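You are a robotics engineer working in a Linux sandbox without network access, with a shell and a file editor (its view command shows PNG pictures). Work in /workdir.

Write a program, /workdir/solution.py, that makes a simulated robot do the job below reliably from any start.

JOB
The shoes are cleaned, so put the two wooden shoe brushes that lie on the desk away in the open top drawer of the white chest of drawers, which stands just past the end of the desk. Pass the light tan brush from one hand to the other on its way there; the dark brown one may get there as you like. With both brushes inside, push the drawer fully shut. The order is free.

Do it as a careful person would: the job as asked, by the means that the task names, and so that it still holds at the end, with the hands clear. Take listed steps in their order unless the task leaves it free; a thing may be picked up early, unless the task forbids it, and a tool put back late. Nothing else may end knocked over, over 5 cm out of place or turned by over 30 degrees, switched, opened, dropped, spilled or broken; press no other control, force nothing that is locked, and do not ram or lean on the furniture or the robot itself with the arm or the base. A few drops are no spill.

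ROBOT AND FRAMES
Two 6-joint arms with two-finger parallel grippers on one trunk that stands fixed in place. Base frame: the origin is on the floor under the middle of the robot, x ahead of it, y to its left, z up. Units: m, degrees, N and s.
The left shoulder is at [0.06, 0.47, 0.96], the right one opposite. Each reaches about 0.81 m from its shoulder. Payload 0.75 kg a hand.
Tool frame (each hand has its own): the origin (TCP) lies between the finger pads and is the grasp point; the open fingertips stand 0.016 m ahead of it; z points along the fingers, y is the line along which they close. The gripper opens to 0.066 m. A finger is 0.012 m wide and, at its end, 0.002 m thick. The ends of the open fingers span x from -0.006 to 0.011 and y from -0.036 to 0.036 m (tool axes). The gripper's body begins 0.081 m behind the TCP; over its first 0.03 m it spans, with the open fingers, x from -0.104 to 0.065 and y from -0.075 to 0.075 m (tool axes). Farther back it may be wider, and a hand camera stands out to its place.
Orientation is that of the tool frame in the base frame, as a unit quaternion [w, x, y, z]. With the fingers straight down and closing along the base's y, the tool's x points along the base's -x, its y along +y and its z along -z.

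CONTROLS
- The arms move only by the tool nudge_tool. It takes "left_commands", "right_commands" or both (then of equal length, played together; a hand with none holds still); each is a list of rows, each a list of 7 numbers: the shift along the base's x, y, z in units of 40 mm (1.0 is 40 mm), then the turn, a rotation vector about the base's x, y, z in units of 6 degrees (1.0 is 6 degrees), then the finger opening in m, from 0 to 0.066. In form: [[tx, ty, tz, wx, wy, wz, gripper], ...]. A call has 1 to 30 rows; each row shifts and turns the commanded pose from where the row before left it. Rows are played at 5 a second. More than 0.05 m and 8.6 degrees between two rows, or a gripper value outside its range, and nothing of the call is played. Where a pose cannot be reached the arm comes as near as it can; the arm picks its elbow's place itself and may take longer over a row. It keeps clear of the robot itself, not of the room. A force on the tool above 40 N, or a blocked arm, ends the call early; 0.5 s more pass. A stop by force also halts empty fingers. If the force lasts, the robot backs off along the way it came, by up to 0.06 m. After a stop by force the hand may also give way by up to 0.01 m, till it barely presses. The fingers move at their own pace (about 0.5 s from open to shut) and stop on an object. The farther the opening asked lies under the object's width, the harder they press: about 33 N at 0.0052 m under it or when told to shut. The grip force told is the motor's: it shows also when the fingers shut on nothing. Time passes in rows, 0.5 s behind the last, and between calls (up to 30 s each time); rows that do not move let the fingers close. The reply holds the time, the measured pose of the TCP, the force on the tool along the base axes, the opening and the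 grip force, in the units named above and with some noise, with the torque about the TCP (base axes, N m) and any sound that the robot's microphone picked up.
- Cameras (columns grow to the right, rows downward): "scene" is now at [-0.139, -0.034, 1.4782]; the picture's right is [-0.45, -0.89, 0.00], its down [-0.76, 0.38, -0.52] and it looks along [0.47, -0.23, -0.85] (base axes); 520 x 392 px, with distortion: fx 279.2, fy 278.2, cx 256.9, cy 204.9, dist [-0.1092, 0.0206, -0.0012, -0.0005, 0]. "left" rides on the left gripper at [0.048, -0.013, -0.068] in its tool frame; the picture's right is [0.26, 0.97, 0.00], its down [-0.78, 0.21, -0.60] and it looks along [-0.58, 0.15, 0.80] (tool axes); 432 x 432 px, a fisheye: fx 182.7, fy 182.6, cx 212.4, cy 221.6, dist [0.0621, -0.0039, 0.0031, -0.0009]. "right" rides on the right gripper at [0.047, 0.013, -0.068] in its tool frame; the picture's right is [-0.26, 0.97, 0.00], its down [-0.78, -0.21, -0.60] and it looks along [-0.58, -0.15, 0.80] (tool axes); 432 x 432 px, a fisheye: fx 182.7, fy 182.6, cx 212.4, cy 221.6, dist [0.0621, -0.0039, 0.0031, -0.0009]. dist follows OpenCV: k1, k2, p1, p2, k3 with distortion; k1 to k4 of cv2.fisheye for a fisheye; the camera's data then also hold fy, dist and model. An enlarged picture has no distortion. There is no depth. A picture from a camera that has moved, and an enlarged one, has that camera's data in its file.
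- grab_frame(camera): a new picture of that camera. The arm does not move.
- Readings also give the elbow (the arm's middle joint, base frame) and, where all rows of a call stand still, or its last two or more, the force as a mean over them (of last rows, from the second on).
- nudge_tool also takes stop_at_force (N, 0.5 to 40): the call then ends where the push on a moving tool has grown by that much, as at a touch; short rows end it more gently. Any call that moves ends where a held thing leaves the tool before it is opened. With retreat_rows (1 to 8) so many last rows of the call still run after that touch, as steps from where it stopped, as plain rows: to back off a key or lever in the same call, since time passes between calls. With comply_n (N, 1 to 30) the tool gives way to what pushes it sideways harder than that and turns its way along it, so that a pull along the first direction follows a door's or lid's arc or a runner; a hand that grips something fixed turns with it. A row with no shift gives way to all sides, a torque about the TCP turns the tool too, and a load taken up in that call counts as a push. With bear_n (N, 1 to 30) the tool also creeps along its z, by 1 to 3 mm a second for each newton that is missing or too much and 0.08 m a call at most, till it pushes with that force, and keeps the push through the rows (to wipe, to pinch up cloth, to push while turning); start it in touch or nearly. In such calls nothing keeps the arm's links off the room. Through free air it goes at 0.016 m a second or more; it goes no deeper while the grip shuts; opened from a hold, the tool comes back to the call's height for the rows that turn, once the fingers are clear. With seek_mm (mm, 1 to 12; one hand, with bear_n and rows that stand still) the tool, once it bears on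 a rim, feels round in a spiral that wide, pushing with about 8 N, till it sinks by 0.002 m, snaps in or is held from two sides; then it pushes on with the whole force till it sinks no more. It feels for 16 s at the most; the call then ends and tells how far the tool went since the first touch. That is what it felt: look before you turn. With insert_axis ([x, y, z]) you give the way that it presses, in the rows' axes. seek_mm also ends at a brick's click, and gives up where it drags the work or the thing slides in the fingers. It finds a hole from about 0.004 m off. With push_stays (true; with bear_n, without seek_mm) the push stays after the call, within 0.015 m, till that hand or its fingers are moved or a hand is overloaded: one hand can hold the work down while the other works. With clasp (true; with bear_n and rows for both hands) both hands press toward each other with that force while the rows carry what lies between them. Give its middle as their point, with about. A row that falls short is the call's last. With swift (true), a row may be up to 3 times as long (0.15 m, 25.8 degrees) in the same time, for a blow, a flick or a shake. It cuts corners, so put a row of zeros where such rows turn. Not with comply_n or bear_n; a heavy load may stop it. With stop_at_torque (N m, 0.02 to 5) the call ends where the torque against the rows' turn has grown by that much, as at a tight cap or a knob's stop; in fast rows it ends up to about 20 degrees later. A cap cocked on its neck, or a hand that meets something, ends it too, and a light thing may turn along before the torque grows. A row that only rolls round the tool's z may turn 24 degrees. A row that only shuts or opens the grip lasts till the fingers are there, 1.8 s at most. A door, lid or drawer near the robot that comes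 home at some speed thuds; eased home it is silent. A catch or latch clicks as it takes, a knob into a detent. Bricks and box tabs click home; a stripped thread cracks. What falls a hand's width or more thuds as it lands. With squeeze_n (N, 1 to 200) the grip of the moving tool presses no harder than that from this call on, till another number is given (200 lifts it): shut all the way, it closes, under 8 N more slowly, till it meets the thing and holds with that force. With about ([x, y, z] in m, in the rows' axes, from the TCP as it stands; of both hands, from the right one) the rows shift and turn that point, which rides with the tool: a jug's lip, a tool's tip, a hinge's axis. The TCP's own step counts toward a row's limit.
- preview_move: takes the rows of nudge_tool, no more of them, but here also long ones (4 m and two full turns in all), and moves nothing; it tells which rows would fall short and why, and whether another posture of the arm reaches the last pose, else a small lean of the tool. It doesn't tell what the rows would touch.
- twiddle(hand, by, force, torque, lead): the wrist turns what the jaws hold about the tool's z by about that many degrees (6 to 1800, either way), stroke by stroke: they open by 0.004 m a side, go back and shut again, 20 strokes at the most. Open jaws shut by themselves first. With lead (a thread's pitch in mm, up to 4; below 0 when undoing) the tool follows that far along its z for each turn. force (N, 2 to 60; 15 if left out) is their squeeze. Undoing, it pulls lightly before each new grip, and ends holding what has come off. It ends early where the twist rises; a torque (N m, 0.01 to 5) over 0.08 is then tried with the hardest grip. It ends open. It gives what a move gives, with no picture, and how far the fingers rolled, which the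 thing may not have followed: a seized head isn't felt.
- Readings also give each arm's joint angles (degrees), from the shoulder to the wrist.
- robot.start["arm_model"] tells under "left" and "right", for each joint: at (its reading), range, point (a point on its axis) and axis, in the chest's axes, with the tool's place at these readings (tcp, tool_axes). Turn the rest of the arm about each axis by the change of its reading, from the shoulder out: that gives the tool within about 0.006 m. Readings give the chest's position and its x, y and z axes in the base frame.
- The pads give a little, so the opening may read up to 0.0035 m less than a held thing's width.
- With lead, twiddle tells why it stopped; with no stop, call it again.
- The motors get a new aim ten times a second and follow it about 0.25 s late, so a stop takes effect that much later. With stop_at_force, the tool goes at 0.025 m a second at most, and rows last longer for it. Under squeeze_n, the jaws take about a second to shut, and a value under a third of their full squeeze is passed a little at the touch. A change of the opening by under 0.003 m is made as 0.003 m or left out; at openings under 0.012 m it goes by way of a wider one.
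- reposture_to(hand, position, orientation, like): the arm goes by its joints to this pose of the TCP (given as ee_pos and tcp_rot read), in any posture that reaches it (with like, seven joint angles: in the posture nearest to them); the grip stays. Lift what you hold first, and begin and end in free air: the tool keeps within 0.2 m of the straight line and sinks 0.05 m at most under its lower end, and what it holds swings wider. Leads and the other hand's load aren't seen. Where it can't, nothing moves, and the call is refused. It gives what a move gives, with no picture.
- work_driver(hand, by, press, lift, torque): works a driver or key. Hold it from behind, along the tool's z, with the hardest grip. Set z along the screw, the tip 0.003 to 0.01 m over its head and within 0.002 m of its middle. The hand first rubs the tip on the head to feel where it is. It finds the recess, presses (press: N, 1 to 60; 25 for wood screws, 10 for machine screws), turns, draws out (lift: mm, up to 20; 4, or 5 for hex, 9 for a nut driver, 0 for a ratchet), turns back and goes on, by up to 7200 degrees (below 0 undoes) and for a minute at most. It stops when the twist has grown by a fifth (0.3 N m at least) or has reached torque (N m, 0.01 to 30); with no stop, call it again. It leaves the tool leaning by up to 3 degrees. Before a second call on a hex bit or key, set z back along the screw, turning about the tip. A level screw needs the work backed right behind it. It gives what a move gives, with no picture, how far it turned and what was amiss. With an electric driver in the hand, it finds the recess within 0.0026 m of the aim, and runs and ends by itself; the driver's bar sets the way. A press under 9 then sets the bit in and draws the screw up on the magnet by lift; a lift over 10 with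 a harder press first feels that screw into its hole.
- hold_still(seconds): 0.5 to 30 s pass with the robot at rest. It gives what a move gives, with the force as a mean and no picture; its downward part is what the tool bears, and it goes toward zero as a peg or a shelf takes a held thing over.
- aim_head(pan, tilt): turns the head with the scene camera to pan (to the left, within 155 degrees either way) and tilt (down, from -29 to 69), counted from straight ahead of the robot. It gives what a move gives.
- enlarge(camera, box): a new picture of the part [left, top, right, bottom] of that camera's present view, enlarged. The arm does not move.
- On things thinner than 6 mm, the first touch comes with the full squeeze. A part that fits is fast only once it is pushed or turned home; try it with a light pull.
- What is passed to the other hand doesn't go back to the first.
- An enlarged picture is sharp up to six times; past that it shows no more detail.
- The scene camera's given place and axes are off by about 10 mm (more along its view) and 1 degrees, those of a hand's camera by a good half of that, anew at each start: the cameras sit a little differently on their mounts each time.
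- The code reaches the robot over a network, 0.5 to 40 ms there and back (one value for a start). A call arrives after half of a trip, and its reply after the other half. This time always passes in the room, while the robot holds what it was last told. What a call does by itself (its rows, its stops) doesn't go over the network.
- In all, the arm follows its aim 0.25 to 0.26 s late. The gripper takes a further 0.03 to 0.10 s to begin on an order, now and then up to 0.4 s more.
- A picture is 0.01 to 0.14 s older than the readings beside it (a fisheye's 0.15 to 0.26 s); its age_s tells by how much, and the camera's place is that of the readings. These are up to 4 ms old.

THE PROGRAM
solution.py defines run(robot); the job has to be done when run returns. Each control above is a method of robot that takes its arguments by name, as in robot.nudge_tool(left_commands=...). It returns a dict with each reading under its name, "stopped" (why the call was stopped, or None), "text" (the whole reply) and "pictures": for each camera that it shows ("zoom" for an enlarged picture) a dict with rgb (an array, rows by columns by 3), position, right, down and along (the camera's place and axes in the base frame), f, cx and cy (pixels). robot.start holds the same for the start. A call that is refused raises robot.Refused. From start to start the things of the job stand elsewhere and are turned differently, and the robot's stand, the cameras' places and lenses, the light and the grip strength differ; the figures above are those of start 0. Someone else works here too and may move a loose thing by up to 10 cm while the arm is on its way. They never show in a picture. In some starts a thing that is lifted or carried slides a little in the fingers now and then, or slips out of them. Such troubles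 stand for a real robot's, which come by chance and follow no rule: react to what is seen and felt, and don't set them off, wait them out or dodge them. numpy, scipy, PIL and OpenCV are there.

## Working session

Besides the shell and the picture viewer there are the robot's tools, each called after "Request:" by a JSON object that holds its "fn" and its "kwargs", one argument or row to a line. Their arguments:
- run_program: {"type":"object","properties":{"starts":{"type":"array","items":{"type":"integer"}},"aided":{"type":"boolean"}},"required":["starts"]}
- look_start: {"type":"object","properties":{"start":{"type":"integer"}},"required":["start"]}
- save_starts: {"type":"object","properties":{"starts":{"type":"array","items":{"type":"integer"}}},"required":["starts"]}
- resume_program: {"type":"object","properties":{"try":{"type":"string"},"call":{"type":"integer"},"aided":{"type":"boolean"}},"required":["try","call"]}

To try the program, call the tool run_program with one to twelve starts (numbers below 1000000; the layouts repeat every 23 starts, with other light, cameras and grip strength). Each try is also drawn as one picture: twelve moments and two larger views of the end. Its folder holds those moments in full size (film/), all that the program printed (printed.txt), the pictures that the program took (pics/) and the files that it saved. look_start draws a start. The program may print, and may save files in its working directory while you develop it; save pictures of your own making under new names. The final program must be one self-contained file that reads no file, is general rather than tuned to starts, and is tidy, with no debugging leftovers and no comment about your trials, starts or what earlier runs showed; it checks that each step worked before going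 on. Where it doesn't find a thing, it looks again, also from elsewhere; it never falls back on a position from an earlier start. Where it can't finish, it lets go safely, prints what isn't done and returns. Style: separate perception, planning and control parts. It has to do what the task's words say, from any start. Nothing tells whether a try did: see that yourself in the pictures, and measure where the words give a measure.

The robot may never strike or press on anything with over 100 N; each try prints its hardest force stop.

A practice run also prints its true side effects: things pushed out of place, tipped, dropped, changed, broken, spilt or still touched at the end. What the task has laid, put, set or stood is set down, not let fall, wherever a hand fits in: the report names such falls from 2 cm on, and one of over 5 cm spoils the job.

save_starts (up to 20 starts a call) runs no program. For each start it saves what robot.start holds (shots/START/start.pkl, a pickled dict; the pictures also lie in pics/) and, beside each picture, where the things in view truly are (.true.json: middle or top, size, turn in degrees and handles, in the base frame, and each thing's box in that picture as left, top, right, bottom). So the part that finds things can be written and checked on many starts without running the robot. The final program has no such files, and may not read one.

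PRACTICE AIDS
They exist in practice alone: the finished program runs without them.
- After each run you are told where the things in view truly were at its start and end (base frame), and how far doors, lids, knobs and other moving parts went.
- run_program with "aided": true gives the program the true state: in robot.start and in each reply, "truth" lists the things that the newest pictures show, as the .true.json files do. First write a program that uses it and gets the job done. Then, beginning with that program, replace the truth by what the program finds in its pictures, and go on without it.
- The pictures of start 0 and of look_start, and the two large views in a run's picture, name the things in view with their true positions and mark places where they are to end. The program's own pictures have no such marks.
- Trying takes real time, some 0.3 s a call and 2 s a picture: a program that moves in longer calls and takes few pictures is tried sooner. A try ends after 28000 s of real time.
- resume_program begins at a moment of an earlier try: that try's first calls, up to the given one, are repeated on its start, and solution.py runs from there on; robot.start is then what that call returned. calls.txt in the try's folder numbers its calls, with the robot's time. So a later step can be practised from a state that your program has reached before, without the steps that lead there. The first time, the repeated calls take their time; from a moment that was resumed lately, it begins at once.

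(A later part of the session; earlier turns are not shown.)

```bash
cd /workdir && cat src/p3_act.py
```

```text
# =============================================================================
# Control
# =============================================================================
LIGHT_SQUEEZE, FULL_SQUEEZE = 8, 200


class Setback(Exception):
    """A step did not work; a fresh look and another try may mend it."""


class Blocked(Setback):
    """The robot ended a move early."""


class Rig:
    """The robot and its latest readings."""

    def __init__(self, robot):
        self.robot, self.readings = robot, robot.start
        self.sounds = ""

    def call(self, control, **arguments):
        try:
            reply = getattr(self.robot, control)(**arguments)
        except self.robot.Refused as refusal:
            raise Setback(f"{control} was refused: {refusal}") from None
        if "left_ee_pos" in reply:
            self.readings = reply
        self.sounds += str(reply.get("heard", ""))
        return reply

    def scene_views(self, pan, tilt):
        """The head's view in a direction, and then its quarters enlarged."""
        self.call("aim_head", pan=pan, tilt=tilt)
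        self.call("hold_still", seconds=0.5)
        whole = View(self.call("grab_frame", camera="scene")["pictures"]["scene"])
        yield whole
        height, width = whole.grey.shape
        for left, top in itertools.product((0, 0.4), (0.35, 0.05)):
            box = [int(v) for v in (left * width, top * height, (left + 0.6) * width - 1, (top + 0.6) * height)]
            yield View(self.call("enlarge", camera="scene", box=box)["pictures"]["zoom"])


class Arm:
    """One arm with its gripper and camera."""

    def __init__(self, rig, side):
        self.rig, self.side, self.model = rig, side, ArmModel(side)
        self.aim = self.pose  # the commanded pose, which the soft joints trail
        self.width = OPEN
        self.held = None  # the brush in the fingers, in the tool frame
        self.picked_from = None  # where that brush lay, and the lean it was taken with
        self.finger_pictures = []
        self.mount_shift = np.zeros(3)

    @property
    def pose(self):
        w, x, y, z = self.rig.readings[self.side + "_tcp_rot"]
        return Pose(np.array(self.rig.readings[self.side + "_ee_pos"], float),
                    Rotation.from_quat([x, y, z, w]).as_matrix())

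    @property
    def opening(self):
        return self.rig.readings[self.side + "_opening"]

    @property
    def grips_something(self):
        return self.width == 0 and self.opening > 0.008

    def look(self):
        """A picture of the hand camera, whose place is corrected by the look of the fingers."""
        self.rig.call("hold_still", seconds=0.5)
        view = View(self.rig.call("grab_frame", camera=self.side)["pictures"][self.side])
        if self.opening > OPEN - 0.0006 and len(self.finger_pictures) < 3:
            self.finger_pictures.append(view.grey)
            mount = self.pose.inverse() @ view.pose
            self.mount_shift = mount_error(view, mount, np.max(self.finger_pictures, axis=0))
        view.pose = view.pose.shifted(self.pose.R @ self.mount_shift)
        return view

    def follow(self, poses, step=0.035, keep_lead=False, **options):
        """Move through poses. keep_lead aims beyond them by as much as the arm now trails."""
        if keep_lead:
            lead = np.clip(self.aim.p - self.pose.p, -0.018, 0.018)
            twist = turn(np.clip(turn_vector(self.aim.R @ self.pose.R.T), -5, 5))
            poses = [Pose(pose.p + lead, twist @ pose.R) for pose in poses]
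        rows = []
        for a, b in zip([self.aim] + poses, poses):
            shift, swing = b.p - a.p, turn_vector(b.R @ a.R.T)
            count = int(max(np.linalg.norm(shift) / step, np.linalg.norm(swing) / 8)) + 1
            rows += [[*(shift / count / 0.04), *(swing / count / 6), self.width]] * count
        for first in range(0, len(rows), 30):
            commands = {self.side + "_commands": np.array(rows[first:first + 30]).tolist()}
            reply = self.rig.call("nudge_tool", **commands, **options)
            if reply["stopped"] or "out of reach" in reply["text"]:
                self.aim = self.pose
                raise Blocked(reply["stopped"] or f"the {self.side} hand cannot reach its goal")
        self.aim = poses[-1]

    def travel(self, goal):
        self.follow(self.model.path(self.pose, goal), step=0.045)

    def steer(self, goal, step=0.015, tolerance=0.0025, corrections=2):
        """Move straight to goal and work off what the arm falls short by."""
        self.follow([goal], step, keep_lead=True)
        for _ in range(corrections):
            if np.linalg.norm(self.pose.p - goal.p) < tolerance:
                break
            self.follow([goal], step, keep_lead=True)

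    def feel_towards(self, goal, step):
        """Move slowly to goal; tell whether something stands in the way.

        The joints' friction can pass for a touch, so only a stop without headway counts.
        """
        for _ in range(8):
            before = self.pose.p
            try:
                self.follow([goal], step, stop_at_force=14)
                return False
            except Blocked:
                if (self.pose.p - before) @ unit(goal.p - before) < 0.002:
                    break
        return True

    def rise(self, z=CARRY_Z):
        """Go up as straight as the arm's length allows."""
        start = self.pose
        if start.p[2] < z - 0.02:
            heights = np.linspace(start.p[2], z, 2 + int((z - start.p[2]) / 0.025))[1:]
            self.follow([self.model.drawn_in(start.at_height(height)) for height in heights], step=0.03)

    def park(self):
        self.rise()
        if np.linalg.norm(self.pose.p - self.model.home.p) > 0.03:
            self.travel(self.model.home)

    def fingers(self, width):
        self.width = width
        self.follow([self.aim, self.aim], squeeze_n=FULL_SQUEEZE)
        for _ in range(3):
            closing = self.rig.readings[self.side + "_grasp_force"] < 5
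            if not (closing if width == 0 else abs(self.opening - width) > 0.004):
                break
            self.follow([self.aim])

    def release(self):
        self.held = None
        self.fingers(OPEN)

    def check_hold(self):
        """Make sure that the brush is still in the fingers, and see how it sits there (score 0: unclear)."""
        view = self.look()
        if not self.grips_something:
            raise Setback(f"the {self.held.brush.name} has slipped from the {self.side} hand")
        seen = find_held(view, self.pose, self.held, (0.006, 0.003, 0.006), 4)
        self.held = seen._replace(pose=self.pose.inverse() @ seen.pose) if seen else self.held._replace(score=0)
        return view

    def lay_down(self, spot, axes, lean):
        """Set the held brush down at spot, let go of it and rise."""
        path = laying_path(self.held, spot, axes, lean)
        self.steer(self.model.drawn_in(path[0].at_height(self.pose.p[2])), tolerance=0.004)
        self.follow([path[0].at_height(spot.p[2] + self.held.brush.length)], step=0.018)
        if self.feel_towards(path[0].shifted(UP * 0.016), 0.005):
            path = laying_path_from(self.pose, self.held, spot, axes, lean)
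        else:
            self.steer(path[0].shifted(UP * 0.012), tolerance=0.004, corrections=1)
        swivels = path[0].p[2] > path[-1].p[2] + 0.025
        try:
            self.follow(path, 0.008, keep_lead=True, squeeze_n=LIGHT_SQUEEZE if swivels else FULL_SQUEEZE)
            if self.pose.p[2] > path[-1].p[2] + 0.004:
                self.follow([self.pose.shifted(UP * -0.004)], keep_lead=True)
        except Blocked:
            if self.grips_something and self.pose.p[2] > path[-1].p[2] + 0.025:
                self.fingers(0)
                raise
        self.release()
        self.rise(0.95)


def has_moved(before, now, distance):
    return np.linalg.norm(now.pose.p - before.pose.p) > distance or abs(wrap(now.heading - before.heading)) > 12


def on_desk(point):
    return 0.25 < point[0] < 1.05 and abs(point[1]) < 0.95


def near(place, distance):
    """A test for points on the desk within a distance of place."""
    return lambda point: on_desk(point) and np.linalg.norm((point - place) * FLAT) < distance


class Job:
    """The steps of the job, each of which checks its own outcome."""

    def __init__(self, robot):
        self.rig = Rig(robot)
        self.left, self.right = Arm(self.rig, "left"), Arm(self.rig, "right")
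        self.site = None
        self.last_seen = {}  # brush name -> place on the desk
        self.stowed = {}  # brush name -> x in the drawer
        self.handled = set()  # names of the brushes that may have tumbled
        self.passed = False
        self.shut = False

    # ---- finding things ----

    def locate_chest(self):
        for pan, tilt in ((-62, 45), (-80, 50), (-45, 45)):
            view = next(self.rig.scene_views(pan, tilt))
            beside_robot = Chest(Pose(np.array([0.1, -0.9, 0.0]), np.eye(3)), 0.2, 0)
            chest = find_chest(view, beside_robot, (0.22, 0.2, 0.12), 0.65)
            if chest:
                axes = turn(UP * heading_of(chest.pose.R[:, 0]))
                self.site = Site(Pose(chest.pose.apply(UP * FRONT_TOP) * FLAT, axes), axes, chest.opening)
                return
        raise Setback("the chest of drawers was not found")

    def sight_chest(self, view, reach, least_quality):
        """Correct the chest's place by a view of the right hand; tell whether it showed."""
        chest = find_chest(view, self.site.expected_from(self.right.pose), reach, least_quality)
        if chest:
            self.site = self.site.corrected(chest, self.right.pose)
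        return chest is not None

    def measure_drawer(self, reach):
        for x in (0.22, 0.17, 0.27):
            self.right.travel(self.site.lookout(x))
            if self.sight_chest(self.right.look(), reach, 0.7):
                return
        raise Setback("the drawer does not show where it was expected")

    def spot_on_desk(self, view, brush, plausible):
        seen = find_lying(view, brush._replace(roll=0), DESK_Z, plausible, brush.name in self.handled)
        if seen:
            self.last_seen[brush.name] = seen.pose.p
        return seen

    def search_desk(self, brush, ruled_out):
        """Look over the desk with the head, and then with the hands."""
        def plausible(point):
            return on_desk(point) and not any(near(place, 0.05)(point) for place in ruled_out)

        self.right.park()
        self.left.park()
        for pan, tilt in ((0, 42), (30, 45), (-30, 45)):
            for view in self.rig.scene_views(pan, tilt):
                if self.spot_on_desk(view, brush, plausible):
                    return
        for arm in (self.left, self.right):
            for heading in (-25, 5, 35):
                outward = along(heading if arm is self.right else -heading)
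                arm.travel(survey_pose(arm.model, arm.model.shoulder + 0.6 * outward).shifted(UP * 0.06))
                if self.spot_on_desk(arm.look(), brush, plausible):
                    return
            arm.park()
        raise Setback(f"the {brush.name} is not to be seen on the desk")

    def spot_in_drawer(self, brush, lookouts):
        """Look for a brush in the drawer and note where it lies."""
        for x in lookouts:
            self.right.travel(self.site.lookout(x))
            seen = find_lying(self.right.look(), brush, BOX_FLOOR, self.site.holds, True)
            if seen and seen.pose.p[2] < BOX_FLOOR + 0.06:
                self.stowed[brush.name] = self.site.place_of(seen.pose.p)[0]
                return True
        return False

    # ---- the drawer ----

    def make_room(self):
        """Draw the drawer out a little more, so that the hand passes freely in front of the top."""
        self.measure_drawer((0.06, 0.06, 0.025))
        pull = self.site.extra_pull()
        if pull < 0.008:
            return
        arm = self.right
        pinch = self.site.pose((0.26, self.site.opening - FRONT_THICK / 2, FRONT_TOP - 0.005), hand(0))
        arm.travel(pinch.shifted(UP * 0.08))
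        arm.steer(pinch.shifted(UP * 0.035), tolerance=0.005, corrections=1)
        arm.steer(pinch, tolerance=0.004, corrections=1)
        arm.fingers(0)
        if not 0.012 < arm.opening < 0.036:
            raise Setback("the fingers missed the drawer's front")
        start = arm.pose
        arm.steer(start.shifted(self.site.frame.R @ Y * pull), step=0.008, tolerance=0.004, corrections=1)
        self.site = self.site._replace(opening=self.site.opening + (arm.pose.p - start.p) @ self.site.frame.R @ Y)
        arm.fingers(OPEN)
        arm.rise()
        self.measure_drawer((0.02, 0.03, 0.02))

    def shut_drawer(self):
        """Push the front with the fingertips until its catch clicks and it goes no farther."""
        arm, tips, pushing = self.right, 0.013, hand(-90, 45)

        def front_at(opening, z=0.79):
            return self.site.pose((0.29, opening + tips, z), pushing)

        arm.travel(front_at(self.site.opening + 0.045, CARRY_Z))
        self.sight_chest(arm.look(), (0.025, 0.04, 0.01), 0.6)
        arm.fingers(0)
        arm.follow([front_at(self.site.opening + 0.045)])
        arm.steer(front_at(self.site.opening + 0.02), tolerance=0.005, corrections=1)
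        self.rig.sounds = ""
        arm.steer(front_at(0.03), corrections=0)
        arm.feel_towards(front_at(-0.06), 0.0025)
        left_open = self.site.place_of(arm.pose.p)[1] - tips
        print('shut at', round(left_open, 4), self.rig.sounds)
        arm.follow([front_at(left_open + 0.05), front_at(left_open + 0.09, CARRY_Z)])
        arm.fingers(OPEN)
        if "click" not in self.rig.sounds and left_open > 0.008:
            self.site = self.site._replace(opening=left_open)
            raise Setback("the drawer stopped short")
        self.shut = True

    # ---- picking up ----

    def survey(self, brush):
        """Find the brush on the desk with the camera of the hand that is to take it."""
        ruled_out = []
        for _ in range(3):
            if brush.name not in self.last_seen:
                self.search_desk(brush, ruled_out)
            place = self.last_seen.pop(brush.name)
            on_the_left = np.linalg.norm((place - self.right.model.shoulder) * FLAT) > 0.8
            left_first = not self.passed if brush is TAN else on_the_left
            arm, other = (self.left, self.right) if left_first else (self.right, self.left)
            other.park()
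            arm.travel(survey_pose(arm.model, place))
            seen = self.spot_on_desk(arm.look(), brush, near(place, 0.3))
            if seen:
                return arm, seen
            ruled_out.append(place)
        raise Setback(f"the hand camera does not show the {brush.name}")

    def look_again(self, arm, seen):
        view = arm.look()
        now = self.spot_on_desk(view, seen.brush, near(seen.pose.p, 0.2))
        if not now or now.score < 0.8:
            now = best_of(filter(None, (now, find_near(view, seen, 0.008, 4))), 0.5)
        if not now:
            raise Setback(f"the {seen.brush.name} is no longer where it was")
        return now.facing(seen.pose.R[:, 0])

    def hover(self, arm, seen):
        """Choose a grip and bring the hand over the brush, till the view from there bears it out."""
        grip = None
        for spare in (0.018, 0.018, 0.02, 0.022, 0.025):
            if grip and grip.is_possible(arm.model, seen, 0.005):
                arm.steer(grip.hover(arm.model, seen), corrections=1)
            else:
                plan = choose_grip(arm.model, seen, spare, arm is self.left)
                if not plan:
                    raise Setback(f"the {seen.brush.name} lies out of reach")
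                seen, grip = plan
                print('plan', seen.brush.name[:4], seen.pose.p.round(3), round(seen.heading), seen.brush.roll, grip[:3], grip[4])
                arm.rise()
                arm.travel(grip.hover(arm.model, seen))
            before, seen = seen, self.look_again(arm, seen)
            if grip.is_possible(arm.model, seen, 0.005) and not has_moved(before, seen, 0.02):
                return seen, grip
        raise Setback(f"no grip on the {seen.brush.name} holds good")

    def straddle(self, arm, seen, grip):
        """Bring the open fingers down round the brush, steering by the hand camera."""
        def aside(sighting):
            across = along(sighting.heading + 90)
            return across * ((grip.pose(sighting).p - arm.pose.p) @ across)

        for _ in range(4):
            arm.steer(grip.pose(seen).shifted(UP * 0.038))
            before, seen = seen, self.look_again(arm, seen)
            if has_moved(before, seen, 0.025):
                raise Setback(f"the {seen.brush.name} has been moved")
            if np.linalg.norm(aside(seen)) < 0.003:
                break
        if grip.opening < OPEN:
            arm.fingers(grip.opening)
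        arm.steer(grip.pose(seen), step=0.01, corrections=2 if grip.carries else 1)
        now = find_near(arm.look(), seen, 0.005, 3) or seen
        if has_moved(seen, now, 0.02) or arm.pose.p[2] > grip.pose(now).p[2] + 0.012:
            raise Setback(f"the {seen.brush.name} is not between the fingers")
        if np.linalg.norm(aside(now)) > 0.004:
            arm.steer(arm.pose.shifted(aside(now)), corrections=1)
        return now

    def fetch(self, arm, seen, grip):
        """Draw a far brush nearer and turn it, so that it can be gripped squarely."""
        arm.fingers(0)
        try:
            path = fetching_path(arm.model, seen, arm.pose)
            if path and arm.grips_something:
                arm.follow(path, step=0.008)
                arm.steer(path[-1].shifted(UP * -0.011), step=0.005, corrections=1)
        finally:
            arm.fingers(grip.opening)
        arm.rise()
        arm.fingers(OPEN)

    def pick(self, brush):
        first_try = brush.name not in self.handled
        for _ in range(4):
            arm, seen = self.survey(brush)
            seen, grip = self.hover(arm, seen)
            seen = self.straddle(arm, seen, grip)
            self.handled.add(brush.name)
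            if grip.carries:
                break
            self.fetch(arm, seen, grip)
        else:
            raise Setback(f"the {brush.name} could not be fetched into reach")
        arm.fingers(0)
        if not brush.height - 0.008 < arm.opening < brush.width + 0.004:
            arm.release()
            raise Setback(f"the fingers did not close squarely on the {brush.name}")
        arm.held = squarely_held(arm.pose, seen)
        arm.picked_from = (seen, grip.lean)
        arm.rise()
        arm.check_hold()
        unfit_to_pass = not is_fit_to_pass(arm.held) or (first_try and arm.held.score == 0)
        if not is_deep_in_fingers(arm.held) or (arm is self.left and unfit_to_pass):
            self.put_back(arm)
            raise Setback(f"the {brush.name} has slid in the fingers")

    def put_back(self, arm):
        """Set the held brush down on the desk where it was taken."""
        seen, lean = arm.picked_from
        spot = Pose(seen.pose.p, turn(UP * seen.heading))
        arm.travel(arm.model.drawn_in(laying_path(arm.held, spot, spot.R, lean)[0].at_height(CARRY_Z)))
        arm.check_hold()
        arm.lay_down(spot, spot.R, lean)

    # ---- passing and stowing ----

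    def pass_to_right(self):
        giver, taker, name = self.left, self.right, self.left.held.brush.name

        def offered(sighting):
            if not giver.grips_something:
                raise Setback(f"the {name} has slipped from the left hand")
            if not sighting:
                raise Setback(f"the right hand does not see the {name}")
            if sighting.pose.R[2, 0] < -0.7:
                raise Setback(f"the {name} hangs too steeply to be passed")
            return sighting

        def beside(ahead, above):
            return taking_pose(seen, giver.held).shifted(seen.pose.R @ (X * ahead + UP * above))

        taker.park()
        giver.travel(offering_pose(giver.held))
        giver.check_hold()
        seen = offered(giver.held._replace(pose=giver.pose @ giver.held.pose))
        taker.travel(beside(0.055, 0.055))
        seen = offered(find_held(taker.look(), giver.pose, giver.held, (0.02, 0.02, 0.02), 8))
        for ahead, above in ((0.02, 0.032), (0, 0)):
            for _ in range(4):
                taker.steer(beside(ahead, above), step=0.012)
                seen = offered(find_near(taker.look(), seen, 0.01, 6))
                error = (beside(ahead, above).p - taker.pose.p) @ seen.pose.R
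                if (np.abs(error) < (0.005, 0.003, 0.004)).all():
                    break
        taker.fingers(0)
        if not seen.brush.height - 0.008 < taker.opening < seen.brush.width + 0.004:
            raise Setback(f"the right hand did not close squarely on the {name}")
        taker.held, taker.picked_from = squarely_held(taker.pose, seen), None
        self.passed = self.passed or name == TAN.name
        giver.release()
        back = giver.pose.shifted(-0.05 * along(seen.heading))
        giver.follow([back, Pose(back.p - 0.04 * back.R[:, 2], hand(seen.heading, 30))], step=0.02)

    def stow(self, brush):
        arm = self.right
        x = free_slot(self.stowed.values())

        def laying():
            spot = Pose(self.site.frame.apply((x, self.site.gap_y, BOX_FLOOR + brush.height / 2)), self.site.frame.R)
            return spot, self.site.axes, np.clip(level_lean(arm.held), -10, 10)

        arm.travel(laying_path(arm.held, *laying())[0].at_height(0.94))
        self.sight_chest(arm.check_hold(), (0.001, 0.025, 0.002), 0.45)
        arm.lay_down(*laying())
        if not self.spot_in_drawer(brush, (x, x + 0.06, x - 0.06)):
            raise Setback(f"the {brush.name} does not show in the drawer")

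    def put_away(self, brush):
        if not (self.left.held or self.right.held):
            may_have_fallen_in = brush.name not in self.last_seen and brush.name in self.handled
            if may_have_fallen_in and self.spot_in_drawer(brush, (0.22, 0.05)):
                return
            self.pick(brush)
        if self.left.held:
            self.pass_to_right()
        self.last_seen.pop(brush.name, None)
        self.stow(brush)

    # ---- the whole job ----

    def recover(self):
        """After a setback, free the hands of all but a brush that the right one holds."""
        for arm in (self.right, self.left):
            if not (arm.held and arm.grips_something):
                arm.release()
        if self.left.held and np.linalg.norm(self.left.pose.p - self.right.pose.p) < 0.2:
            self.right.follow([self.right.pose.shifted(HANDOVER.R @ X * 0.06 + UP * 0.05)], step=0.02)
        self.right.rise()
        self.left.rise()
        if self.left.held:
            self.put_back(self.left)

    def persist(self, step, tries, *arguments):
        """Try a step until it works; tell whether it did."""
        for attempt in range(tries):
            try:
                if attempt:
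                    self.recover()
                step(*arguments)
                return True
            except (Setback, ValueError, cv2.error) as setback:  # the last two: a picture that defies fitting
                print(f"Setback: {setback}")
        return False

    def let_go(self):
        """Leave the hands empty and clear."""
        self.recover()
        if self.right.held and self.right.picked_from:
            self.put_back(self.right)
        elif self.right.held:
            self.stow(self.right.held.brush)
        self.right.park()
        self.left.park()

    def carry_out(self):
        self.persist(self.let_go, 2)
        if self.persist(self.locate_chest, 2) and self.persist(self.make_room, 3):
            for brush in (DARK, TAN):
                if not self.persist(self.put_away, 8, brush):
                    self.persist(self.let_go, 2)
            if len(self.stowed) == 2:
                self.persist(self.shut_drawer, 3)
        self.persist(self.let_go, 2)

    def undone(self):
        missing = [f"the {brush.name} is not in the drawer" for brush in (DARK, TAN) if brush.name not in self.stowed]
        if not self.passed:
            missing.append(f"the {TAN.name} was not passed from hand to hand")
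        if not self.shut:
            missing.append("the drawer is not shut")
        return missing


def run(robot):
    job = Job(robot)
    job.carry_out()
    undone = job.undone()
    print("Not done: " + "; ".join(undone) + "." if undone else "Both brushes are in the drawer and it is shut.")
```

```bash
cd /workdir && cat src/p0_head.py && cat show.py && ls runs* tries* 2>/dev/null | head -50; ls
```

```text
"""Put two shoe brushes away in the open top drawer and push the drawer shut.

The file has four parts: geometry, perception, planning and control. Lengths
are in metres, angles in degrees, and all is in the base frame unless it says
otherwise.
"""
import itertools
from collections import namedtuple

import cv2
import numpy as np
from scipy.ndimage import map_coordinates
from scipy.optimize import least_squares
from scipy.spatial.transform import Rotation

# =============================================================================
# Geometry
# =============================================================================
X, Y, UP = np.eye(3)
FLAT = np.array([1.0, 1.0, 0.0])


def unit(v):
    v = np.asarray(v, float)
    return v / np.linalg.norm(v, axis=-1, keepdims=True)


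def turn(vector):
    """Rotation matrix of a rotation vector in degrees."""
    return cv2.Rodrigues(np.radians(np.asarray(vector, float)))[0]


def turn_vector(matrix):
    return np.degrees(Rotation.from_matrix(matrix).as_rotvec())


def along(heading):
    return np.array([np.cos(np.radians(heading)), np.sin(np.radians(heading)), 0.0])


def heading_of(v):
    return np.degrees(np.arctan2(v[1], v[0]))


def wrap(angle, period=360.0):
    return (angle + period / 2) % period - period / 2


class Pose(namedtuple("Pose", "p R")):
    """A place p and an orientation R."""

    def __matmul__(self, other):
        return Pose(self.p + self.R @ other.p, self.R @ other.R)

    def inverse(self):
        return Pose(-self.R.T @ self.p, self.R.T)

    def apply(self, points):
        return np.asarray(points) @ self.R.T + self.p

    def shifted(self, shift):
        return Pose(self.p + shift, self.R)

    def at_height(self, z):
        return self.shifted(UP * (z - self.p[2]))


def hand(heading, lean=0.0, roll=0.0):
    """Tool orientation with the fingers down and the camera looking along heading.

    lean swings the fingertips forward along heading, roll swings them to the left.
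    """
    return turn(UP * heading) @ turn(X * roll) @ turn(Y * (180 - lean))

"""python3 show.py run first last [cols scale] : pictures of a run with the fitted outlines; text log of calls"""
import sys
from ev import *
def entries(run): return pickle.load(open(run+'/log.pkl','rb'))
def text(run,a,b):
    known={}
    for i,(tag,r) in enumerate(entries(run)):
        for t in r.get('truth',[]): known[t['name'][:5]]=t
        if not a<=i<=b: continue
        s=f'{i} {tag[:52]}'
        kw=r.get('kw',{})
        side='left' if 'left_commands' in kw else 'right' if 'right_commands' in kw else None
        if side:
            T=tool_pose(r,side); rows=np.array(kw[side+'_commands'])
            s+=f" {side[0]} n{len(rows)} d{(rows[:,:3].sum(0)*40).round().astype(int)} p{(T.p*1000).round().astype(int)} o{r[side+'_opening']*1000:.1f} g{r[side+'_grasp_force']:.0f} F{np.round(r[side+'_contact_force']).astype(int)} q{np.round(r[side+'_joint angles'])[3:].astype(int)}"
            if r['stopped']: s+=' STOP '+r['stopped'][:50]
        for fn,out,cam in r.get('found',[]):
            if out is None: s+=f' {fn}:None'
            elif fn=='find_chest': s+=f' chest {(out[0][0]*1000).round().astype(int)} o{out[1]:.3f} q{out[2]:.2f}'
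            else:
                P=Pose(*out[0]); br=Brush(*out[1]); s+=f' {fn} {br.name[:4]} r{br.roll} {(P.p*1000).round().astype(int)} h{heading_of(P.R[:,0]):.0f} pitch{np.degrees(np.arcsin(P.R[2,0])):.0f} s{out[2]:.2f}'
                t=known.get('horse' if br.name[:4]=='dark' else 'crepe')
                if t and fn!='find_held': s+=f" T{(np.array(t['centre'])*1000).round().astype(int)} {t['yaw']:.0f}"
        if side or r.get('found'): print(s.replace('  ',' ').replace('[ ','[').replace('  ',' ').replace('nudge_tool:','').replace('grab_frame:',''))
def pictures(run,a,b):
    out=[]; last=None
    for i,(tag,r) in enumerate(entries(run)):
        if 'left_ee_pos' in r: last=r
        if not a<=i<=b or i==0: continue
        for c,p in r.get('pictures',{}).items():
            v=View(p); im=v.rgb[...,::-1].copy()
            for fn,o,cam in r.get('found',[]):
                v.pose=Pose(*cam)
                if o is None: continue
                if fn=='find_chest': draw_chest(v,Chest(Pose(*o[0]),o[1],0),im)
                else:
                    P=Pose(*o[0])
                    if fn=='find_held' and P.p[2]<0.3: P=tool_pose(last,c)@P
                    draw(v,Brush(*o[1]),P,im)
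            cv2.putText(im,f'{i} '+tag.split(':')[1][5:],(2,12),0,0.42,(0,255,0),1); out.append(im)
    return out
if __name__=='__main__':
    run=sys.argv[1]; run=run if run.startswith('runs') else 'runs/'+run; a,b=int(sys.argv[2]),int(sys.argv[3])
    text(run,a,b)
    if len(sys.argv)>4: mont(pictures(run,a,b),int(sys.argv[4]),'v/a.png',float(sys.argv[5]))
runs:
002_start1
004_start3
005_start3
006_start3
007_start16
007_start3
007_start32
007_start7
008_start3
009_start0
009_start12
009_start14
009_start16
009_start19
009_start29
009_start32
009_start8
010_start0
011_start29
011_start3
012_start0
012_start11
012_start12
012_start13
012_start14
012_start15
012_start16
012_start19
012_start20
012_start32
013_start0
013_start1
013_start12
013_start14
013_start15
013_start20
014_start10
014_start17
014_start18
014_start2
014_start21
014_start22
014_start4
014_start5
014_start6
014_start7
014_start8
014_start9
015_start6
__pycache__
build.sh
cal.py
case.py
chk.py
data.py
dev
dg.py
ev.py
fp.py
fpv.py
hu.py
lay.py
lg.py
mc.py
mk.py
mont.py
mv.py
pics
pk.py
re_eval.py
runs
shots
show.py
solution.py
src
start0
t.py
t2.py
t_take.py
tab.py
tb.py
v
```

```bash
cd /workdir && cat src/p1_see.py
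```

```text
# =============================================================================
# Perception
# =============================================================================
DESK_Z = 0.75

# block is the wood's thickness, pale tells that the bristles have the wood's colour, and roll
# tells how the brush lies (0: on its bristles).
Brush = namedtuple("Brush", "name length width height block hue hue_range roll pale", defaults=[False])
DARK = Brush("dark brown brush", 0.120, 0.040, 0.036, 0.014, 0.30, (0.19, 0.40), 0, False)
TAN = Brush("light tan brush", 0.110, 0.034, 0.033, 0.014, 0.53, (0.40, 0.85), 0, True)
FLOOR_HUE = 0.13


class View:
    """One picture with its camera model."""

    def __init__(self, picture):
        self.rgb = picture["rgb"]
        axes = np.column_stack([picture["right"], picture["down"], picture["along"]])
        self.pose = Pose(np.array(picture["position"], float), Rotation.from_matrix(axes).as_matrix())
        self.f = np.array([picture["f"], picture.get("fy", picture["f"])], float)
        self.centre = np.array([picture["cx"], picture["cy"]], float)
        self.fisheye = picture.get("model") == "fisheye"
        self.dist = np.array(picture.get("dist", np.zeros(5)), float)
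        self.colours = self._white_balanced()
        self.grey = self.colours.mean(axis=2)
        self.robot_parts = self._robot_parts()

    def _white_balanced(self):
        image = self.rgb.astype(np.float32)
        pixels = image[::3, ::3].reshape(-1, 3)
        high, low = pixels.max(axis=1), pixels.min(axis=1)
        white = pixels[(low > 100) & (high < 250) & (high - low < 0.25 * high)]
        if len(white) > 50:
            image /= np.median(white / white.mean(axis=1, keepdims=True), axis=0)
        return image

    def _robot_parts(self):
        """A mask of the stout black shapes that reach in from the picture's border."""
        red, _, blue = cv2.split(cv2.GaussianBlur(self.colours, (0, 0), 1))
        black = ((red < 95) & (red - blue < 22)).astype(np.uint8)
        _, labels = cv2.connectedComponents(cv2.morphologyEx(black, cv2.MORPH_OPEN, np.ones((7, 7), np.uint8)))
        border = np.concatenate([labels[0], labels[-1], labels[:, 0], labels[:, -1]])
        stout = np.isin(labels, border[border > 0]).astype(np.uint8)
        return (black & cv2.dilate(stout, np.ones((21, 21), np.uint8))).astype(np.float32)

    def _bent(self, angle):
        return angle * np.polyval([*self.dist[3::-1], 1.0], angle**2)

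    def pixels_of(self, local):
        """Pixels of points given in the camera's own frame."""
        xy, depth = local[..., :2], local[..., 2:]
        if self.fisheye:
            radius = np.linalg.norm(xy, axis=-1, keepdims=True) + 1e-12
            return xy / radius * self._bent(np.arctan2(radius, depth)) * self.f + self.centre
        xy = xy / np.maximum(depth, 1e-6)
        r2 = np.minimum((xy**2).sum(axis=-1, keepdims=True), 2.5)
        return xy * (1 + self.dist[0] * r2 + self.dist[1] * r2**2) * self.f + self.centre

    def project(self, points):
        return self.pixels_of((np.asarray(points) - self.pose.p) @ self.pose.R)

    def rays(self, pixels):
        seen = (np.asarray(pixels, float) - self.centre) / self.f
        bent = np.linalg.norm(seen, axis=-1, keepdims=True) + 1e-12
        true = bent.copy()
        for _ in range(10):
            if self.fisheye:
                true *= bent / self._bent(true)
            else:
                true = bent / (1 + self.dist[0] * true**2 + self.dist[1] * true**4)
        angle = true if self.fisheye else np.arctan(true)
        return np.concatenate([seen / bent * np.sin(angle), np.cos(angle)], axis=-1) @ self.pose.R.T

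    def on_level(self, pixels, z):
        """Where the pixels' rays meet the height z (far off for rays that don't)."""
        rays = self.rays(pixels)
        return self.pose.p + rays * (z - self.pose.p[2]) / np.minimum(rays[..., 2:], -0.02)

    def shows(self, pixels, margin=2):
        size = np.array(self.grey.shape[::-1])
        inside = ((pixels >= margin) & (pixels < size - 1 - margin)).all(axis=-1)
        if self.fisheye:
            inside &= np.linalg.norm(pixels - self.centre, axis=-1) < 208 - margin
        return inside

    def is_hidden(self, pixels):
        return sample(self.robot_parts, pixels) > 0.3


def sample(image, pixels):
    return map_coordinates(image, [pixels[..., 1], pixels[..., 0]], order=1, mode="nearest")


def mean_of(values):
    return values.sum() / max(len(values), 1)


def dots_along(segments, spacing):
    """Points on line segments, with each point's direction and segment number."""
    points, directions, numbers = [], [], []
    for number, (a, b) in enumerate(segments):
        a, b = np.array(a, float), np.array(b, float)
        count = max(3, int(np.linalg.norm(b - a) / spacing))
        points += [a + (b - a) * (k + 0.5) / count for k in range(count)]
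        directions += [unit(b - a)] * count
        numbers += [number] * count
    return np.array(points), np.array(directions), np.array(numbers)


def edge_normals(project, points, directions):
    """Pixels of edge points, and unit normals that point to the edges' left in the picture."""
    pixels = project(points)
    tangent = unit(project(points + directions * 1e-4) - pixels + 1e-12)
    return pixels, np.stack([tangent[..., 1], -tangent[..., 0]], axis=-1)


def strongest_steps(image, pixels, normals, reach):
    """Along each normal, the pixel where the image rises most steeply, and by how much."""
    offsets = np.arange(-reach, reach + 0.01, 0.25)
    probes = pixels[:, None] + normals[:, None] * offsets[:, None]
    rise = sample(image, probes + normals[:, None]) - sample(image, probes - normals[:, None])
    return pixels + normals * offsets[rise.argmax(axis=1), None], rise.max(axis=1)


# ---- the hand cameras' true places ------------------------------------------

def finger_outline():
    """Edges of the open fingers in the tool frame, each with the finger on its right."""
    edges = np.array([[(0.0124, 0.0430, -0.0045), (0.0083, 0.0358, 0.0140)],
                      [(0.0072, 0.0330, 0.0160), (-0.0011, 0.0330, 0.0160)],
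                      [(-0.0031, 0.0333, 0.0120), (-0.0176, 0.0369, -0.0310)]])
    return dots_along([*(edges * [1, -1, 1]), *edges[:, ::-1]], 0.0025)[:2]


def mount_error(view, mount, brightest):
    """How far a hand camera sits from its given mount (tool frame), judged by the fingers.

    brightest is the pixelwise maximum of pictures taken with open fingers.
    """
    points, directions = finger_outline()

    def project(p):
        return view.pixels_of((p - mount.p) @ mount.R)

    _, normals = edge_normals(project, points, directions)
    bright = cv2.GaussianBlur(np.clip((brightest - 70) / 60, 0, 1), (0, 0), 1.5)
    shifts = np.array(list(itertools.product(np.arange(-0.0175, 0.018, 0.0025), repeat=3)))
    pixels = project(points - shifts[:, None])
    contrast = sample(bright, pixels + 3 * normals) - sample(bright, pixels - 3 * normals)
    shift = shifts[contrast.mean(axis=1).argmax()]
    for reach in (5, 3):
        pixels, normals = edge_normals(project, points - shift, directions)
        found, rise = strongest_steps(brightest, pixels, normals, reach)
        clear = rise > 20
        shift = least_squares(
            lambda s: np.append(((project(points - s) - found) * normals).sum(axis=1) * clear, s / 0.005),
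            shift, loss="soft_l1", f_scale=0.7, x_scale=0.001).x
    return shift


# ---- brushes ----------------------------------------------------------------
# A brush's frame lies in its middle, with x along it and z up from what it lay on.

class Sighting(namedtuple("Sighting", "brush pose score")):
    """A brush with its pose and how well that explains the picture (1 at best)."""

    @property
    def heading(self):
        return heading_of(self.pose.R[:, 0])

    def facing(self, direction):
        """The same brush, described with its x axis towards direction."""
        if self.pose.R[:, 0] @ direction >= 0:
            return self
        return Sighting(self.brush._replace(roll=-self.brush.roll),
                        Pose(self.pose.p, self.pose.R @ turn(UP * 180)), self.score)

    def swung(self, angle):
        """A brush given in the tool frame, after it has swung nose down between the fingers."""
        return self._replace(pose=Pose(np.zeros(3), turn(Y * angle)) @ self.pose)


def brush_boxes(brush):
    """Middle and half size of the wooden block and of the bristles of an upright brush."""
    block = np.array([brush.length, brush.width, brush.block]) / 2
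    bristles = np.array([brush.length - 0.008, brush.width - 0.006, brush.height - brush.block]) / 2
    return (UP * bristles[2], block), (-UP * block[2], bristles)


def brush_shape(brush):
    """Points round the rounded wooden block, and round the whole brush."""
    radius = 0.006
    (back, block), (belly, bristles) = brush_boxes(brush)
    signs = np.array(list(itertools.product((-1, 1), repeat=3)))
    ball = unit([d for d in itertools.product((0, 0.5, 1), repeat=3) if max(d) == 1]) * radius
    wood = back + (signs[:, None] * (block - radius + ball)).reshape(-1, 3)
    whole = np.vstack([wood, belly + signs * bristles])
    return wood @ turn(X * -brush.roll), whole @ turn(X * -brush.roll)


def outside_by(rays, points):
    """The angle by which each ray passes outside the outline of points (negative: inside)."""
    points = unit(points)
    middle = unit(points.mean(axis=0))
    right = unit(np.cross(middle, np.eye(3)[np.abs(middle).argmin()]))
    flat = points @ np.column_stack([right, np.cross(middle, right)])
    flat = (1000 * flat / np.maximum(points @ middle, 0.02)[:, None]).astype(np.float32)
    corners = points[cv2.convexHull(flat, returnPoints=False)[:, 0]]
    normals = unit(np.cross(corners, np.roll(corners, 1, axis=0)) + 1e-15)
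    return (rays @ normals.T).max(axis=1)


class Patch:
    """A patch of wood colour in a view, with the rays through its rim."""

    def __init__(self, view, mask):
        self.view, self.mask = view, mask
        self.pixels = np.argwhere(mask)[:, ::-1].astype(float)
        contours = [c[:, 0] for c in cv2.findContours(mask, cv2.RETR_EXTERNAL, cv2.CHAIN_APPROX_NONE)[0]]
        tangent = np.vstack([np.roll(c, -3, axis=0) - np.roll(c, 3, axis=0) for c in contours])
        every = max(1, len(tangent) // 150)
        outward = unit(np.column_stack([-tangent[:, 1], tangent[:, 0]])[::every] + 1e-9)
        rim = np.vstack(contours)[::every] + 1.2 * outward
        self.rim = view.rays(rim)
        within, beyond = rim - 3 * outward, rim + 4 * outward
        step = sum(np.abs(sample(plane, beyond) - sample(plane, within)) for plane in cv2.split(view.colours))
        self.rim_is_edge = view.shows(beyond) & ~view.is_hidden(beyond) & (step > 36)

    def agreement(self, brush, pose):
        """How well the picture shows wood and bristles where the brush has them, and no wood round it."""
        view, upright = self.view, Pose(pose.p, pose.R @ turn(X * brush.roll))
        whole = pose.apply(brush_shape(brush)[1])
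        outline = np.clip(view.project(whole), 0, view.grey.shape[::-1])
        columns, rows = np.linspace(outline.min(axis=0) - 6, outline.max(axis=0) + 6, 36).T
        pixels = np.array(list(itertools.product(columns, rows)))
        eye, rays = upright.inverse().apply(view.pose.p), view.rays(pixels)
        depths = []
        for middle, half in brush_boxes(brush):
            walls = middle + np.outer((-1, 1), half - 0.002)
            near, far = np.sort((walls - eye)[:, None] / (rays @ upright.R + 1e-9), axis=0)
            enter, leave = near.max(axis=1), far.min(axis=1)
            depths.append(np.where((enter < leave) & (leave > 0), enter, np.inf))
        lit = np.percentile(view.colours[..., 0][self.mask > 0], 70)
        dim = sample(view.colours[..., 0], pixels) < 0.62 * lit
        wood = sample(self.mask.astype(np.float32), pixels) > 0.5
        as_block = np.where(dim, np.where(wood, 0.85, 0.5), wood)
        as_bristles = np.where(dim, 0.9, np.where(wood, 0.75 if brush.pale or brush.roll else 0.2, 0.1))
        covered = np.isfinite(np.minimum(*depths)) & view.shows(pixels)
        beside = np.abs(outside_by(rays, whole - view.pose.p) * view.f[0] - 4) < 2.5
        return mean_of(np.where(depths[0] <= depths[1], as_block, as_bristles)[covered]) * mean_of(~wood[beside])


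def with_glare(view, part):
    """The mask part together with the bright pixels within its outline, where varnish glares."""
    contour = np.vstack(cv2.findContours(part.astype(np.uint8), cv2.RETR_EXTERNAL, cv2.CHAIN_APPROX_NONE)[0])
    hull = cv2.fillConvexPoly(np.zeros(part.shape, np.uint8), cv2.convexHull(contour), 1)
    rows, columns = np.nonzero(hull & ~part & (view.grey > np.median(view.grey[part])))
    rays = view.rays(np.column_stack([columns, rows]))
    glare = np.zeros_like(hull)
    glare[rows, columns] = outside_by(rays, view.rays(contour[:, 0])) < 0
    return part | cv2.morphologyEx(glare, cv2.MORPH_OPEN, np.ones((3, 3), np.uint8))


def without_tails(part, doubtful):
    """The mask part without the doubtful pixels that hang on to its main body by a thin neck."""
    size = 2 * int(np.sqrt(part.sum()) / 9) + 1
    disc = cv2.getStructuringElement(cv2.MORPH_ELLIPSE, (size, size))
    count, labels, stats, _ = cv2.connectedComponentsWithStats(cv2.erode(part.astype(np.uint8), disc))
    if count < 2:
        return part
    body = (labels == 1 + stats[1:, cv2.CC_STAT_AREA].argmax()).astype(np.uint8)
    kept = part & (cv2.dilate(body, disc) | cv2.erode((~doubtful).astype(np.uint8), None))
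    return (body | cv2.morphologyEx(kept, cv2.MORPH_OPEN, None)) > 0


def wood_patches(view, brush, slack=0.0):
    """Patches of the brush's colour, the largest first; slack widens the range of hues."""
    def tint(blur):
        red, green, blue = cv2.split(cv2.GaussianBlur(view.colours, (0, 0), blur))
        return red - blue, (green - blue) / np.maximum(red - blue, 1), (red - blue) / np.maximum(red, 1)

    chroma, hue, saturation = tint(0.9)
    wood = chroma * np.clip((hue - FLOOR_HUE) / (brush.hue - FLOOR_HUE), 0, 1)
    nearby = cv2.dilate(cv2.blur(wood, (3, 3)), np.ones((7, 7), np.uint8))
    mask = (wood > np.maximum(0.45 * nearby, 12)) & (saturation > 0.16) & (hue < 0.95)
    mask &= tint(1.5)[1] > FLOOR_HUE + 0.38 * (brush.hue - FLOOR_HUE)
    mask = cv2.morphologyEx(mask.astype(np.uint8), cv2.MORPH_OPEN, np.ones((3, 3), np.uint8))
    _, labels, stats, _ = cv2.connectedComponentsWithStats(mask, connectivity=4)
    low, high = brush.hue_range
    patches = []
    for label in 1 + np.argsort(-stats[1:, cv2.CC_STAT_AREA])[:20]:
        part = labels == label
        if (part.sum() >= 40 and low - slack < np.percentile(hue[part], 60) < high + slack
                and np.percentile(saturation[part], 75) > 0.3):
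            patches.append(Patch(view, with_glare(view, without_tails(part, hue < brush.hue - 0.11))))
    return patches


def fit_brush(patch, brush, guess, axes, shift_spread, turn_spread, pivot=None):
    """The pose near guess whose outline matches the patch.

    The spreads tell how far the pose may differ from guess, along axes and about them at pivot.
    """
    view = patch.view
    block, whole = brush_shape(brush)
    pivot = guess.p if pivot is None else pivot
    spread = np.concatenate([shift_spread, turn_spread])
    scale = np.minimum(spread, [0.01] * 3 + [10] * 3)

    def pose_at(x):
        shift, swing = axes @ (x * scale)[:3], turn(axes @ (x * scale)[3:])
        return Pose(pivot + shift + swing @ (guess.p - pivot), swing @ guess.R)

    def misses(x):
        pose = pose_at(x).shifted(-view.pose.p)
        off_block, off_whole = (outside_by(patch.rim, pose.apply(part)) * view.f[0] for part in (block, whole))
        on_bristles = np.maximum(np.minimum(off_block, -off_whole) if brush.pale or brush.roll else 0.2 * off_block, 0)
        within = np.minimum(off_block, 0) * np.where(patch.rim_is_edge, 1.0, 0.12)
        return np.maximum(off_whole, 0) + 0.15 * on_bristles + within

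    def residuals(x, tolerance, heeded):
        miss = misses(x)[heeded] / tolerance
        return np.append(np.sign(miss) * np.sqrt(np.log1p(miss**2) * 40 / len(heeded)), x * scale / spread)

    def settled(tolerances, farthest):
        x = np.zeros(6)
        for tolerance in tolerances:
            heeded = misses(x) < farthest
            x = least_squares(residuals, x, args=(tolerance, heeded), max_nfev=25, ftol=1e-3, xtol=1e-3).x
        miss = np.where(patch.rim_is_edge, np.abs(misses(x)), misses(x))
        matched = mean_of(np.where(miss < 3, 1, np.where(miss < 12, 0, 0.6)))
        strain = np.sum((x * scale / spread)**2)
        return Sighting(brush, pose_at(x), matched * patch.agreement(brush, pose_at(x)) - strain / 300)

    # The second fit leaves out far rim, which may belong to brown things in the background.
    bold = settled((8.0, 1.5), np.inf)
    return bold if bold.score > 0.85 else best_of([bold, settled((1.5, 1.5), 6)], -np.inf)


def find_lying(view, brush, level, plausible, tumbled):
    """The brush lying at the height level, at a plausible place, or None.

    A brush that has tumbled may also lie on its side or back.
    """
    sightings = []
    for patch in wood_patches(view, brush):
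        spots = view.on_level(patch.pixels[::3], level + 0.75 * brush.height)
        _, sizes, axes = np.linalg.svd(spots - spots.mean(axis=0), full_matrices=False)
        middle = np.percentile(spots @ axes.T, (2, 98), axis=0).mean(axis=0) @ axes
        in_size = 0.35 < sizes[0] * np.sqrt(12 / len(spots)) / brush.length < 2.2
        in_view = unit(view.pose.p - middle)[2] > 0.25 and view.shows(view.project(middle), 12)
        if not (in_size and in_view and plausible(middle)):
            continue
        guess = Pose(middle, turn(UP * heading_of(axes[0]))).at_height(level + brush.height / 2)
        for roll in (0, 90, -90, 180) if tumbled else (0,):
            lying = brush._replace(roll=roll)
            centred = guess.shifted(-guess.R @ brush_shape(lying)[0].mean(axis=0) * FLAT)
            seen = fit_brush(patch, lying, centred, np.eye(3), (1, 1, 0.01), (3, 3, 360))
            sightings.append(seen._replace(score=seen.score - (0.01 if roll else 0)))
    return best_of(sightings, 0.5)


def patch_near(view, brush, pose, angle):
    """The largest patch within an angle of the expected brush, with all others on it, or None."""
    whole = pose.apply(brush_shape(brush)[1]) - view.pose.p
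    masks = []
    for patch in wood_patches(view, brush, slack=0.06):
        if np.median(outside_by(patch.rim, whole)) < (0 if masks else np.radians(angle)):
            masks.append(patch.mask)
    return Patch(view, np.max(masks, axis=0)) if masks else None


def find_near(view, expected, shift_spread, turn_spread):
    """The brush close to an expected sighting, or None."""
    patch = patch_near(view, expected.brush, expected.pose, 20)
    if patch is None:
        return None
    seen = fit_brush(patch, expected.brush, expected.pose, np.eye(3), [shift_spread] * 3, [turn_spread] * 3)
    return best_of([seen], 0.4)


def find_held(view, tool, held, shift_spread, turn_spread):
    """The brush between the fingers of a tool, or None; it may have slid or swung there."""
    patch = patch_near(view, held.brush, tool @ held.pose, 35)
    if patch is None:
        return None
    sightings = []
    for swing in (0, 30, -30, 60, -60, 90, -90):
        guess = tool @ held.swung(swing).pose
        seen = fit_brush(patch, held.brush, guess, tool.R, shift_spread, (turn_spread, 15, turn_spread), tool.p)
        change = abs(turn_vector((tool.R @ held.pose.R).T @ seen.pose.R)[1])
        sightings.append(seen._replace(score=seen.score - min(change / 300, 0.1)))
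        if sightings[0].score > 0.8:
            break
    return best_of(sightings, 0.55)


def best_of(sightings, least_score):
    return max((s for s in sightings if s.score > least_score), key=lambda s: s.score, default=None)


# ---- the chest of drawers ---------------------------------------------------
# Its frame lies on the floor under the middle of the shut drawer's face, and y
# is the way the drawer opens.
FRONT_HALF, FRONT_THICK, FRONT_LOW, FRONT_TOP = 0.389, 0.018, 0.666, 0.820
BOX_HALF, BOX_WALL, BOX_FLOOR, BOX_TOP = 0.3435, 0.013, 0.692, 0.795
TOP_HALF, TOP_EDGE, TOP_LOW, TOP_Z = 0.404, 0.010, 0.828, 0.846

Chest = namedtuple("Chest", "pose opening quality")


def chest_edges(eye, opening):
    """Edges of the carcass and of the drawer (as if shut), each with its bright face on its left."""
    def top_face(x0, x1, y0, y1, z):
        corners = [(x0, y0, z), (x1, y0, z), (x1, y1, z), (x0, y1, z)]
        return list(zip(corners, corners[1:] + corners[:1]))

    carcass = top_face(-TOP_HALF, TOP_HALF, -0.15, TOP_EDGE, TOP_Z)[1:]
    if eye[1] > TOP_EDGE:
        carcass[1] = ((TOP_HALF, TOP_EDGE, TOP_LOW), (-TOP_HALF, TOP_EDGE, TOP_LOW))
    drawer = top_face(-FRONT_HALF, FRONT_HALF, -FRONT_THICK, 0, FRONT_TOP)
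    if eye[1] > opening:
        corners = [(FRONT_HALF, 0, FRONT_TOP), (FRONT_HALF, 0, FRONT_LOW),
                   (-FRONT_HALF, 0, FRONT_LOW), (-FRONT_HALF, 0, FRONT_TOP)]
        drawer[2:3] = zip(corners, corners[1:])
    for x in (BOX_HALF, -BOX_HALF - BOX_WALL):
        drawer += top_face(x, x + BOX_WALL, 0.02 - opening, -0.045, BOX_TOP)[1::2]
    return carcass, drawer


def evenly_seen(view, pose, segments):
    """Points of the segments that lie a few pixels apart in the view, with their directions."""
    points, directions, _ = dots_along(segments, 0.002)
    pixels = view.project(pose.apply(points))
    walked = np.cumsum(np.minimum(np.linalg.norm(np.diff(pixels, axis=0, prepend=pixels[:1]), axis=1), 5))
    keep = (np.diff(walked // 5, prepend=-1) > 0) & view.shows(pixels, -40)
    return points[keep], directions[keep]


def edge_scores(view, image, pose, edges, shifts):
    """How well the edges match the image when they are moved by each of the shifts."""
    points, directions = pose.apply(edges[0]), edges[1] @ pose.R.T
    _, normals = edge_normals(view.project, points, directions)
    pixels = view.project(points + shifts[..., None, :] @ pose.R.T)
    rise = sample(image, pixels + 2 * normals) - sample(image, pixels - 2 * normals)
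    weights = np.where(np.abs(edges[1][:, 0]) > 0.5, 1.0, 2.0)
    return (np.tanh(rise / 0.06) * view.shows(pixels)) @ weights


def search_chest(view, guess, reach, step):
    """The best match of the chest's edges on a grid; reach is for x, y and the opening."""
    image = cv2.GaussianBlur(np.log(view.grey + 60), (0, 0), 1.5)
    carcass, drawer = chest_edges(guess.pose.inverse().apply(view.pose.p), guess.opening)
    pulled = guess.pose @ Pose(Y * guess.opening, np.eye(3))
    carcass, drawer = evenly_seen(view, guess.pose, carcass), evenly_seen(view, pulled, drawer)
    xs, ys = (np.arange(-round(r / step), round(r / step) + 1) * step for r in reach[:2])
    shifts = xs[:, None, None] * X + ys[None, :, None] * Y
    pulls = ys[None, :] - ys[:, None]
    allowed = (np.abs(pulls) <= reach[2]) & (guess.opening + pulls > -step)
    pivot = view.pose.p if view.fisheye else pulled.p
    best = None
    for yaw in range(-8, 9, 2):
        swing = Pose(pivot - turn(UP * yaw) @ pivot, turn(UP * yaw))
        scores = (edge_scores(view, image, swing @ guess.pose, carcass, shifts)[:, :, None]
                  + edge_scores(view, image, swing @ pulled, drawer, shifts)[:, None, :])
        i, j, k = np.unravel_index(np.where(allowed, scores, -np.inf).argmax(), scores.shape)
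        if best is None or scores[i, j, k] > best.quality:
            best = Chest(swing @ guess.pose @ Pose(shifts[i, j], np.eye(3)),
                         guess.opening + pulls[j, k], scores[i, j, k])
    return best


def fit_chest(view, guess, reach):
    """Refine a chest that is already within a few pixels; quality is the share of edges found."""
    image = cv2.GaussianBlur(np.log(view.grey + 60), (0, 0), 0.8)
    carcass, drawer = chest_edges(guess.pose.inverse().apply(view.pose.p), guess.opening)
    carcass = evenly_seen(view, guess.pose, carcass)
    drawer = evenly_seen(view, guess.pose @ Pose(Y * guess.opening, np.eye(3)), drawer)
    points, directions = (np.vstack(pair) for pair in zip(carcass, drawer))
    slides = (np.arange(len(points)) >= len(carcass[0]))[:, None] * Y
    tilt = 3.0 if view.fisheye else 1.0
    spread = np.array([min(reach[0], 0.02), 0.02, 0.003, tilt, tilt, 4.0, min(reach[2], 0.01)])

    def chest_at(x):
        shift, swing, pull = np.split(x * spread, [3, 6])
        moved = Pose(view.pose.p + shift - turn(swing) @ view.pose.p, turn(swing))
        return Chest(moved @ guess.pose, guess.opening + pull[0], 0)

    def project(p, x):
        chest = chest_at(x)
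        return view.project(chest.pose.apply(p + slides * chest.opening))

    x = np.zeros(7)
    for span in (6, 4, 2.5, 2.5):
        pixels, normals = edge_normals(lambda p: project(p, x), points, directions)
        found, rise = strongest_steps(image, pixels, normals, span)
        open_to_view = view.shows(pixels, 6) & ~view.is_hidden(pixels + 2 * normals)
        weight = open_to_view * np.clip((rise - 0.01) / 0.03, 0, 1) * ~view.is_hidden(found - 3 * normals)

        def misses(x):
            return ((project(points, x) - found) * normals).sum(axis=1)

        def residuals(x):
            miss = misses(x) / (0.4 * span)
            return np.append(0.7 * weight * np.sign(miss) * np.sqrt(np.log1p(miss**2)), x)

        x = least_squares(residuals, x, max_nfev=10).x
    matched = open_to_view & (rise > 0.015) & (np.abs(misses(x)) < 1.5)
    return chest_at(x)._replace(quality=matched.sum() / max(open_to_view.sum(), 60))


def find_chest(view, guess, reach, least_quality):
    """The chest within reach (x, y, opening) of a guess, or None."""
    chest = fit_chest(view, search_chest(view, guess, reach, 0.004 if view.fisheye else 0.008), reach)
    return chest if chest.quality >= least_quality else None
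```

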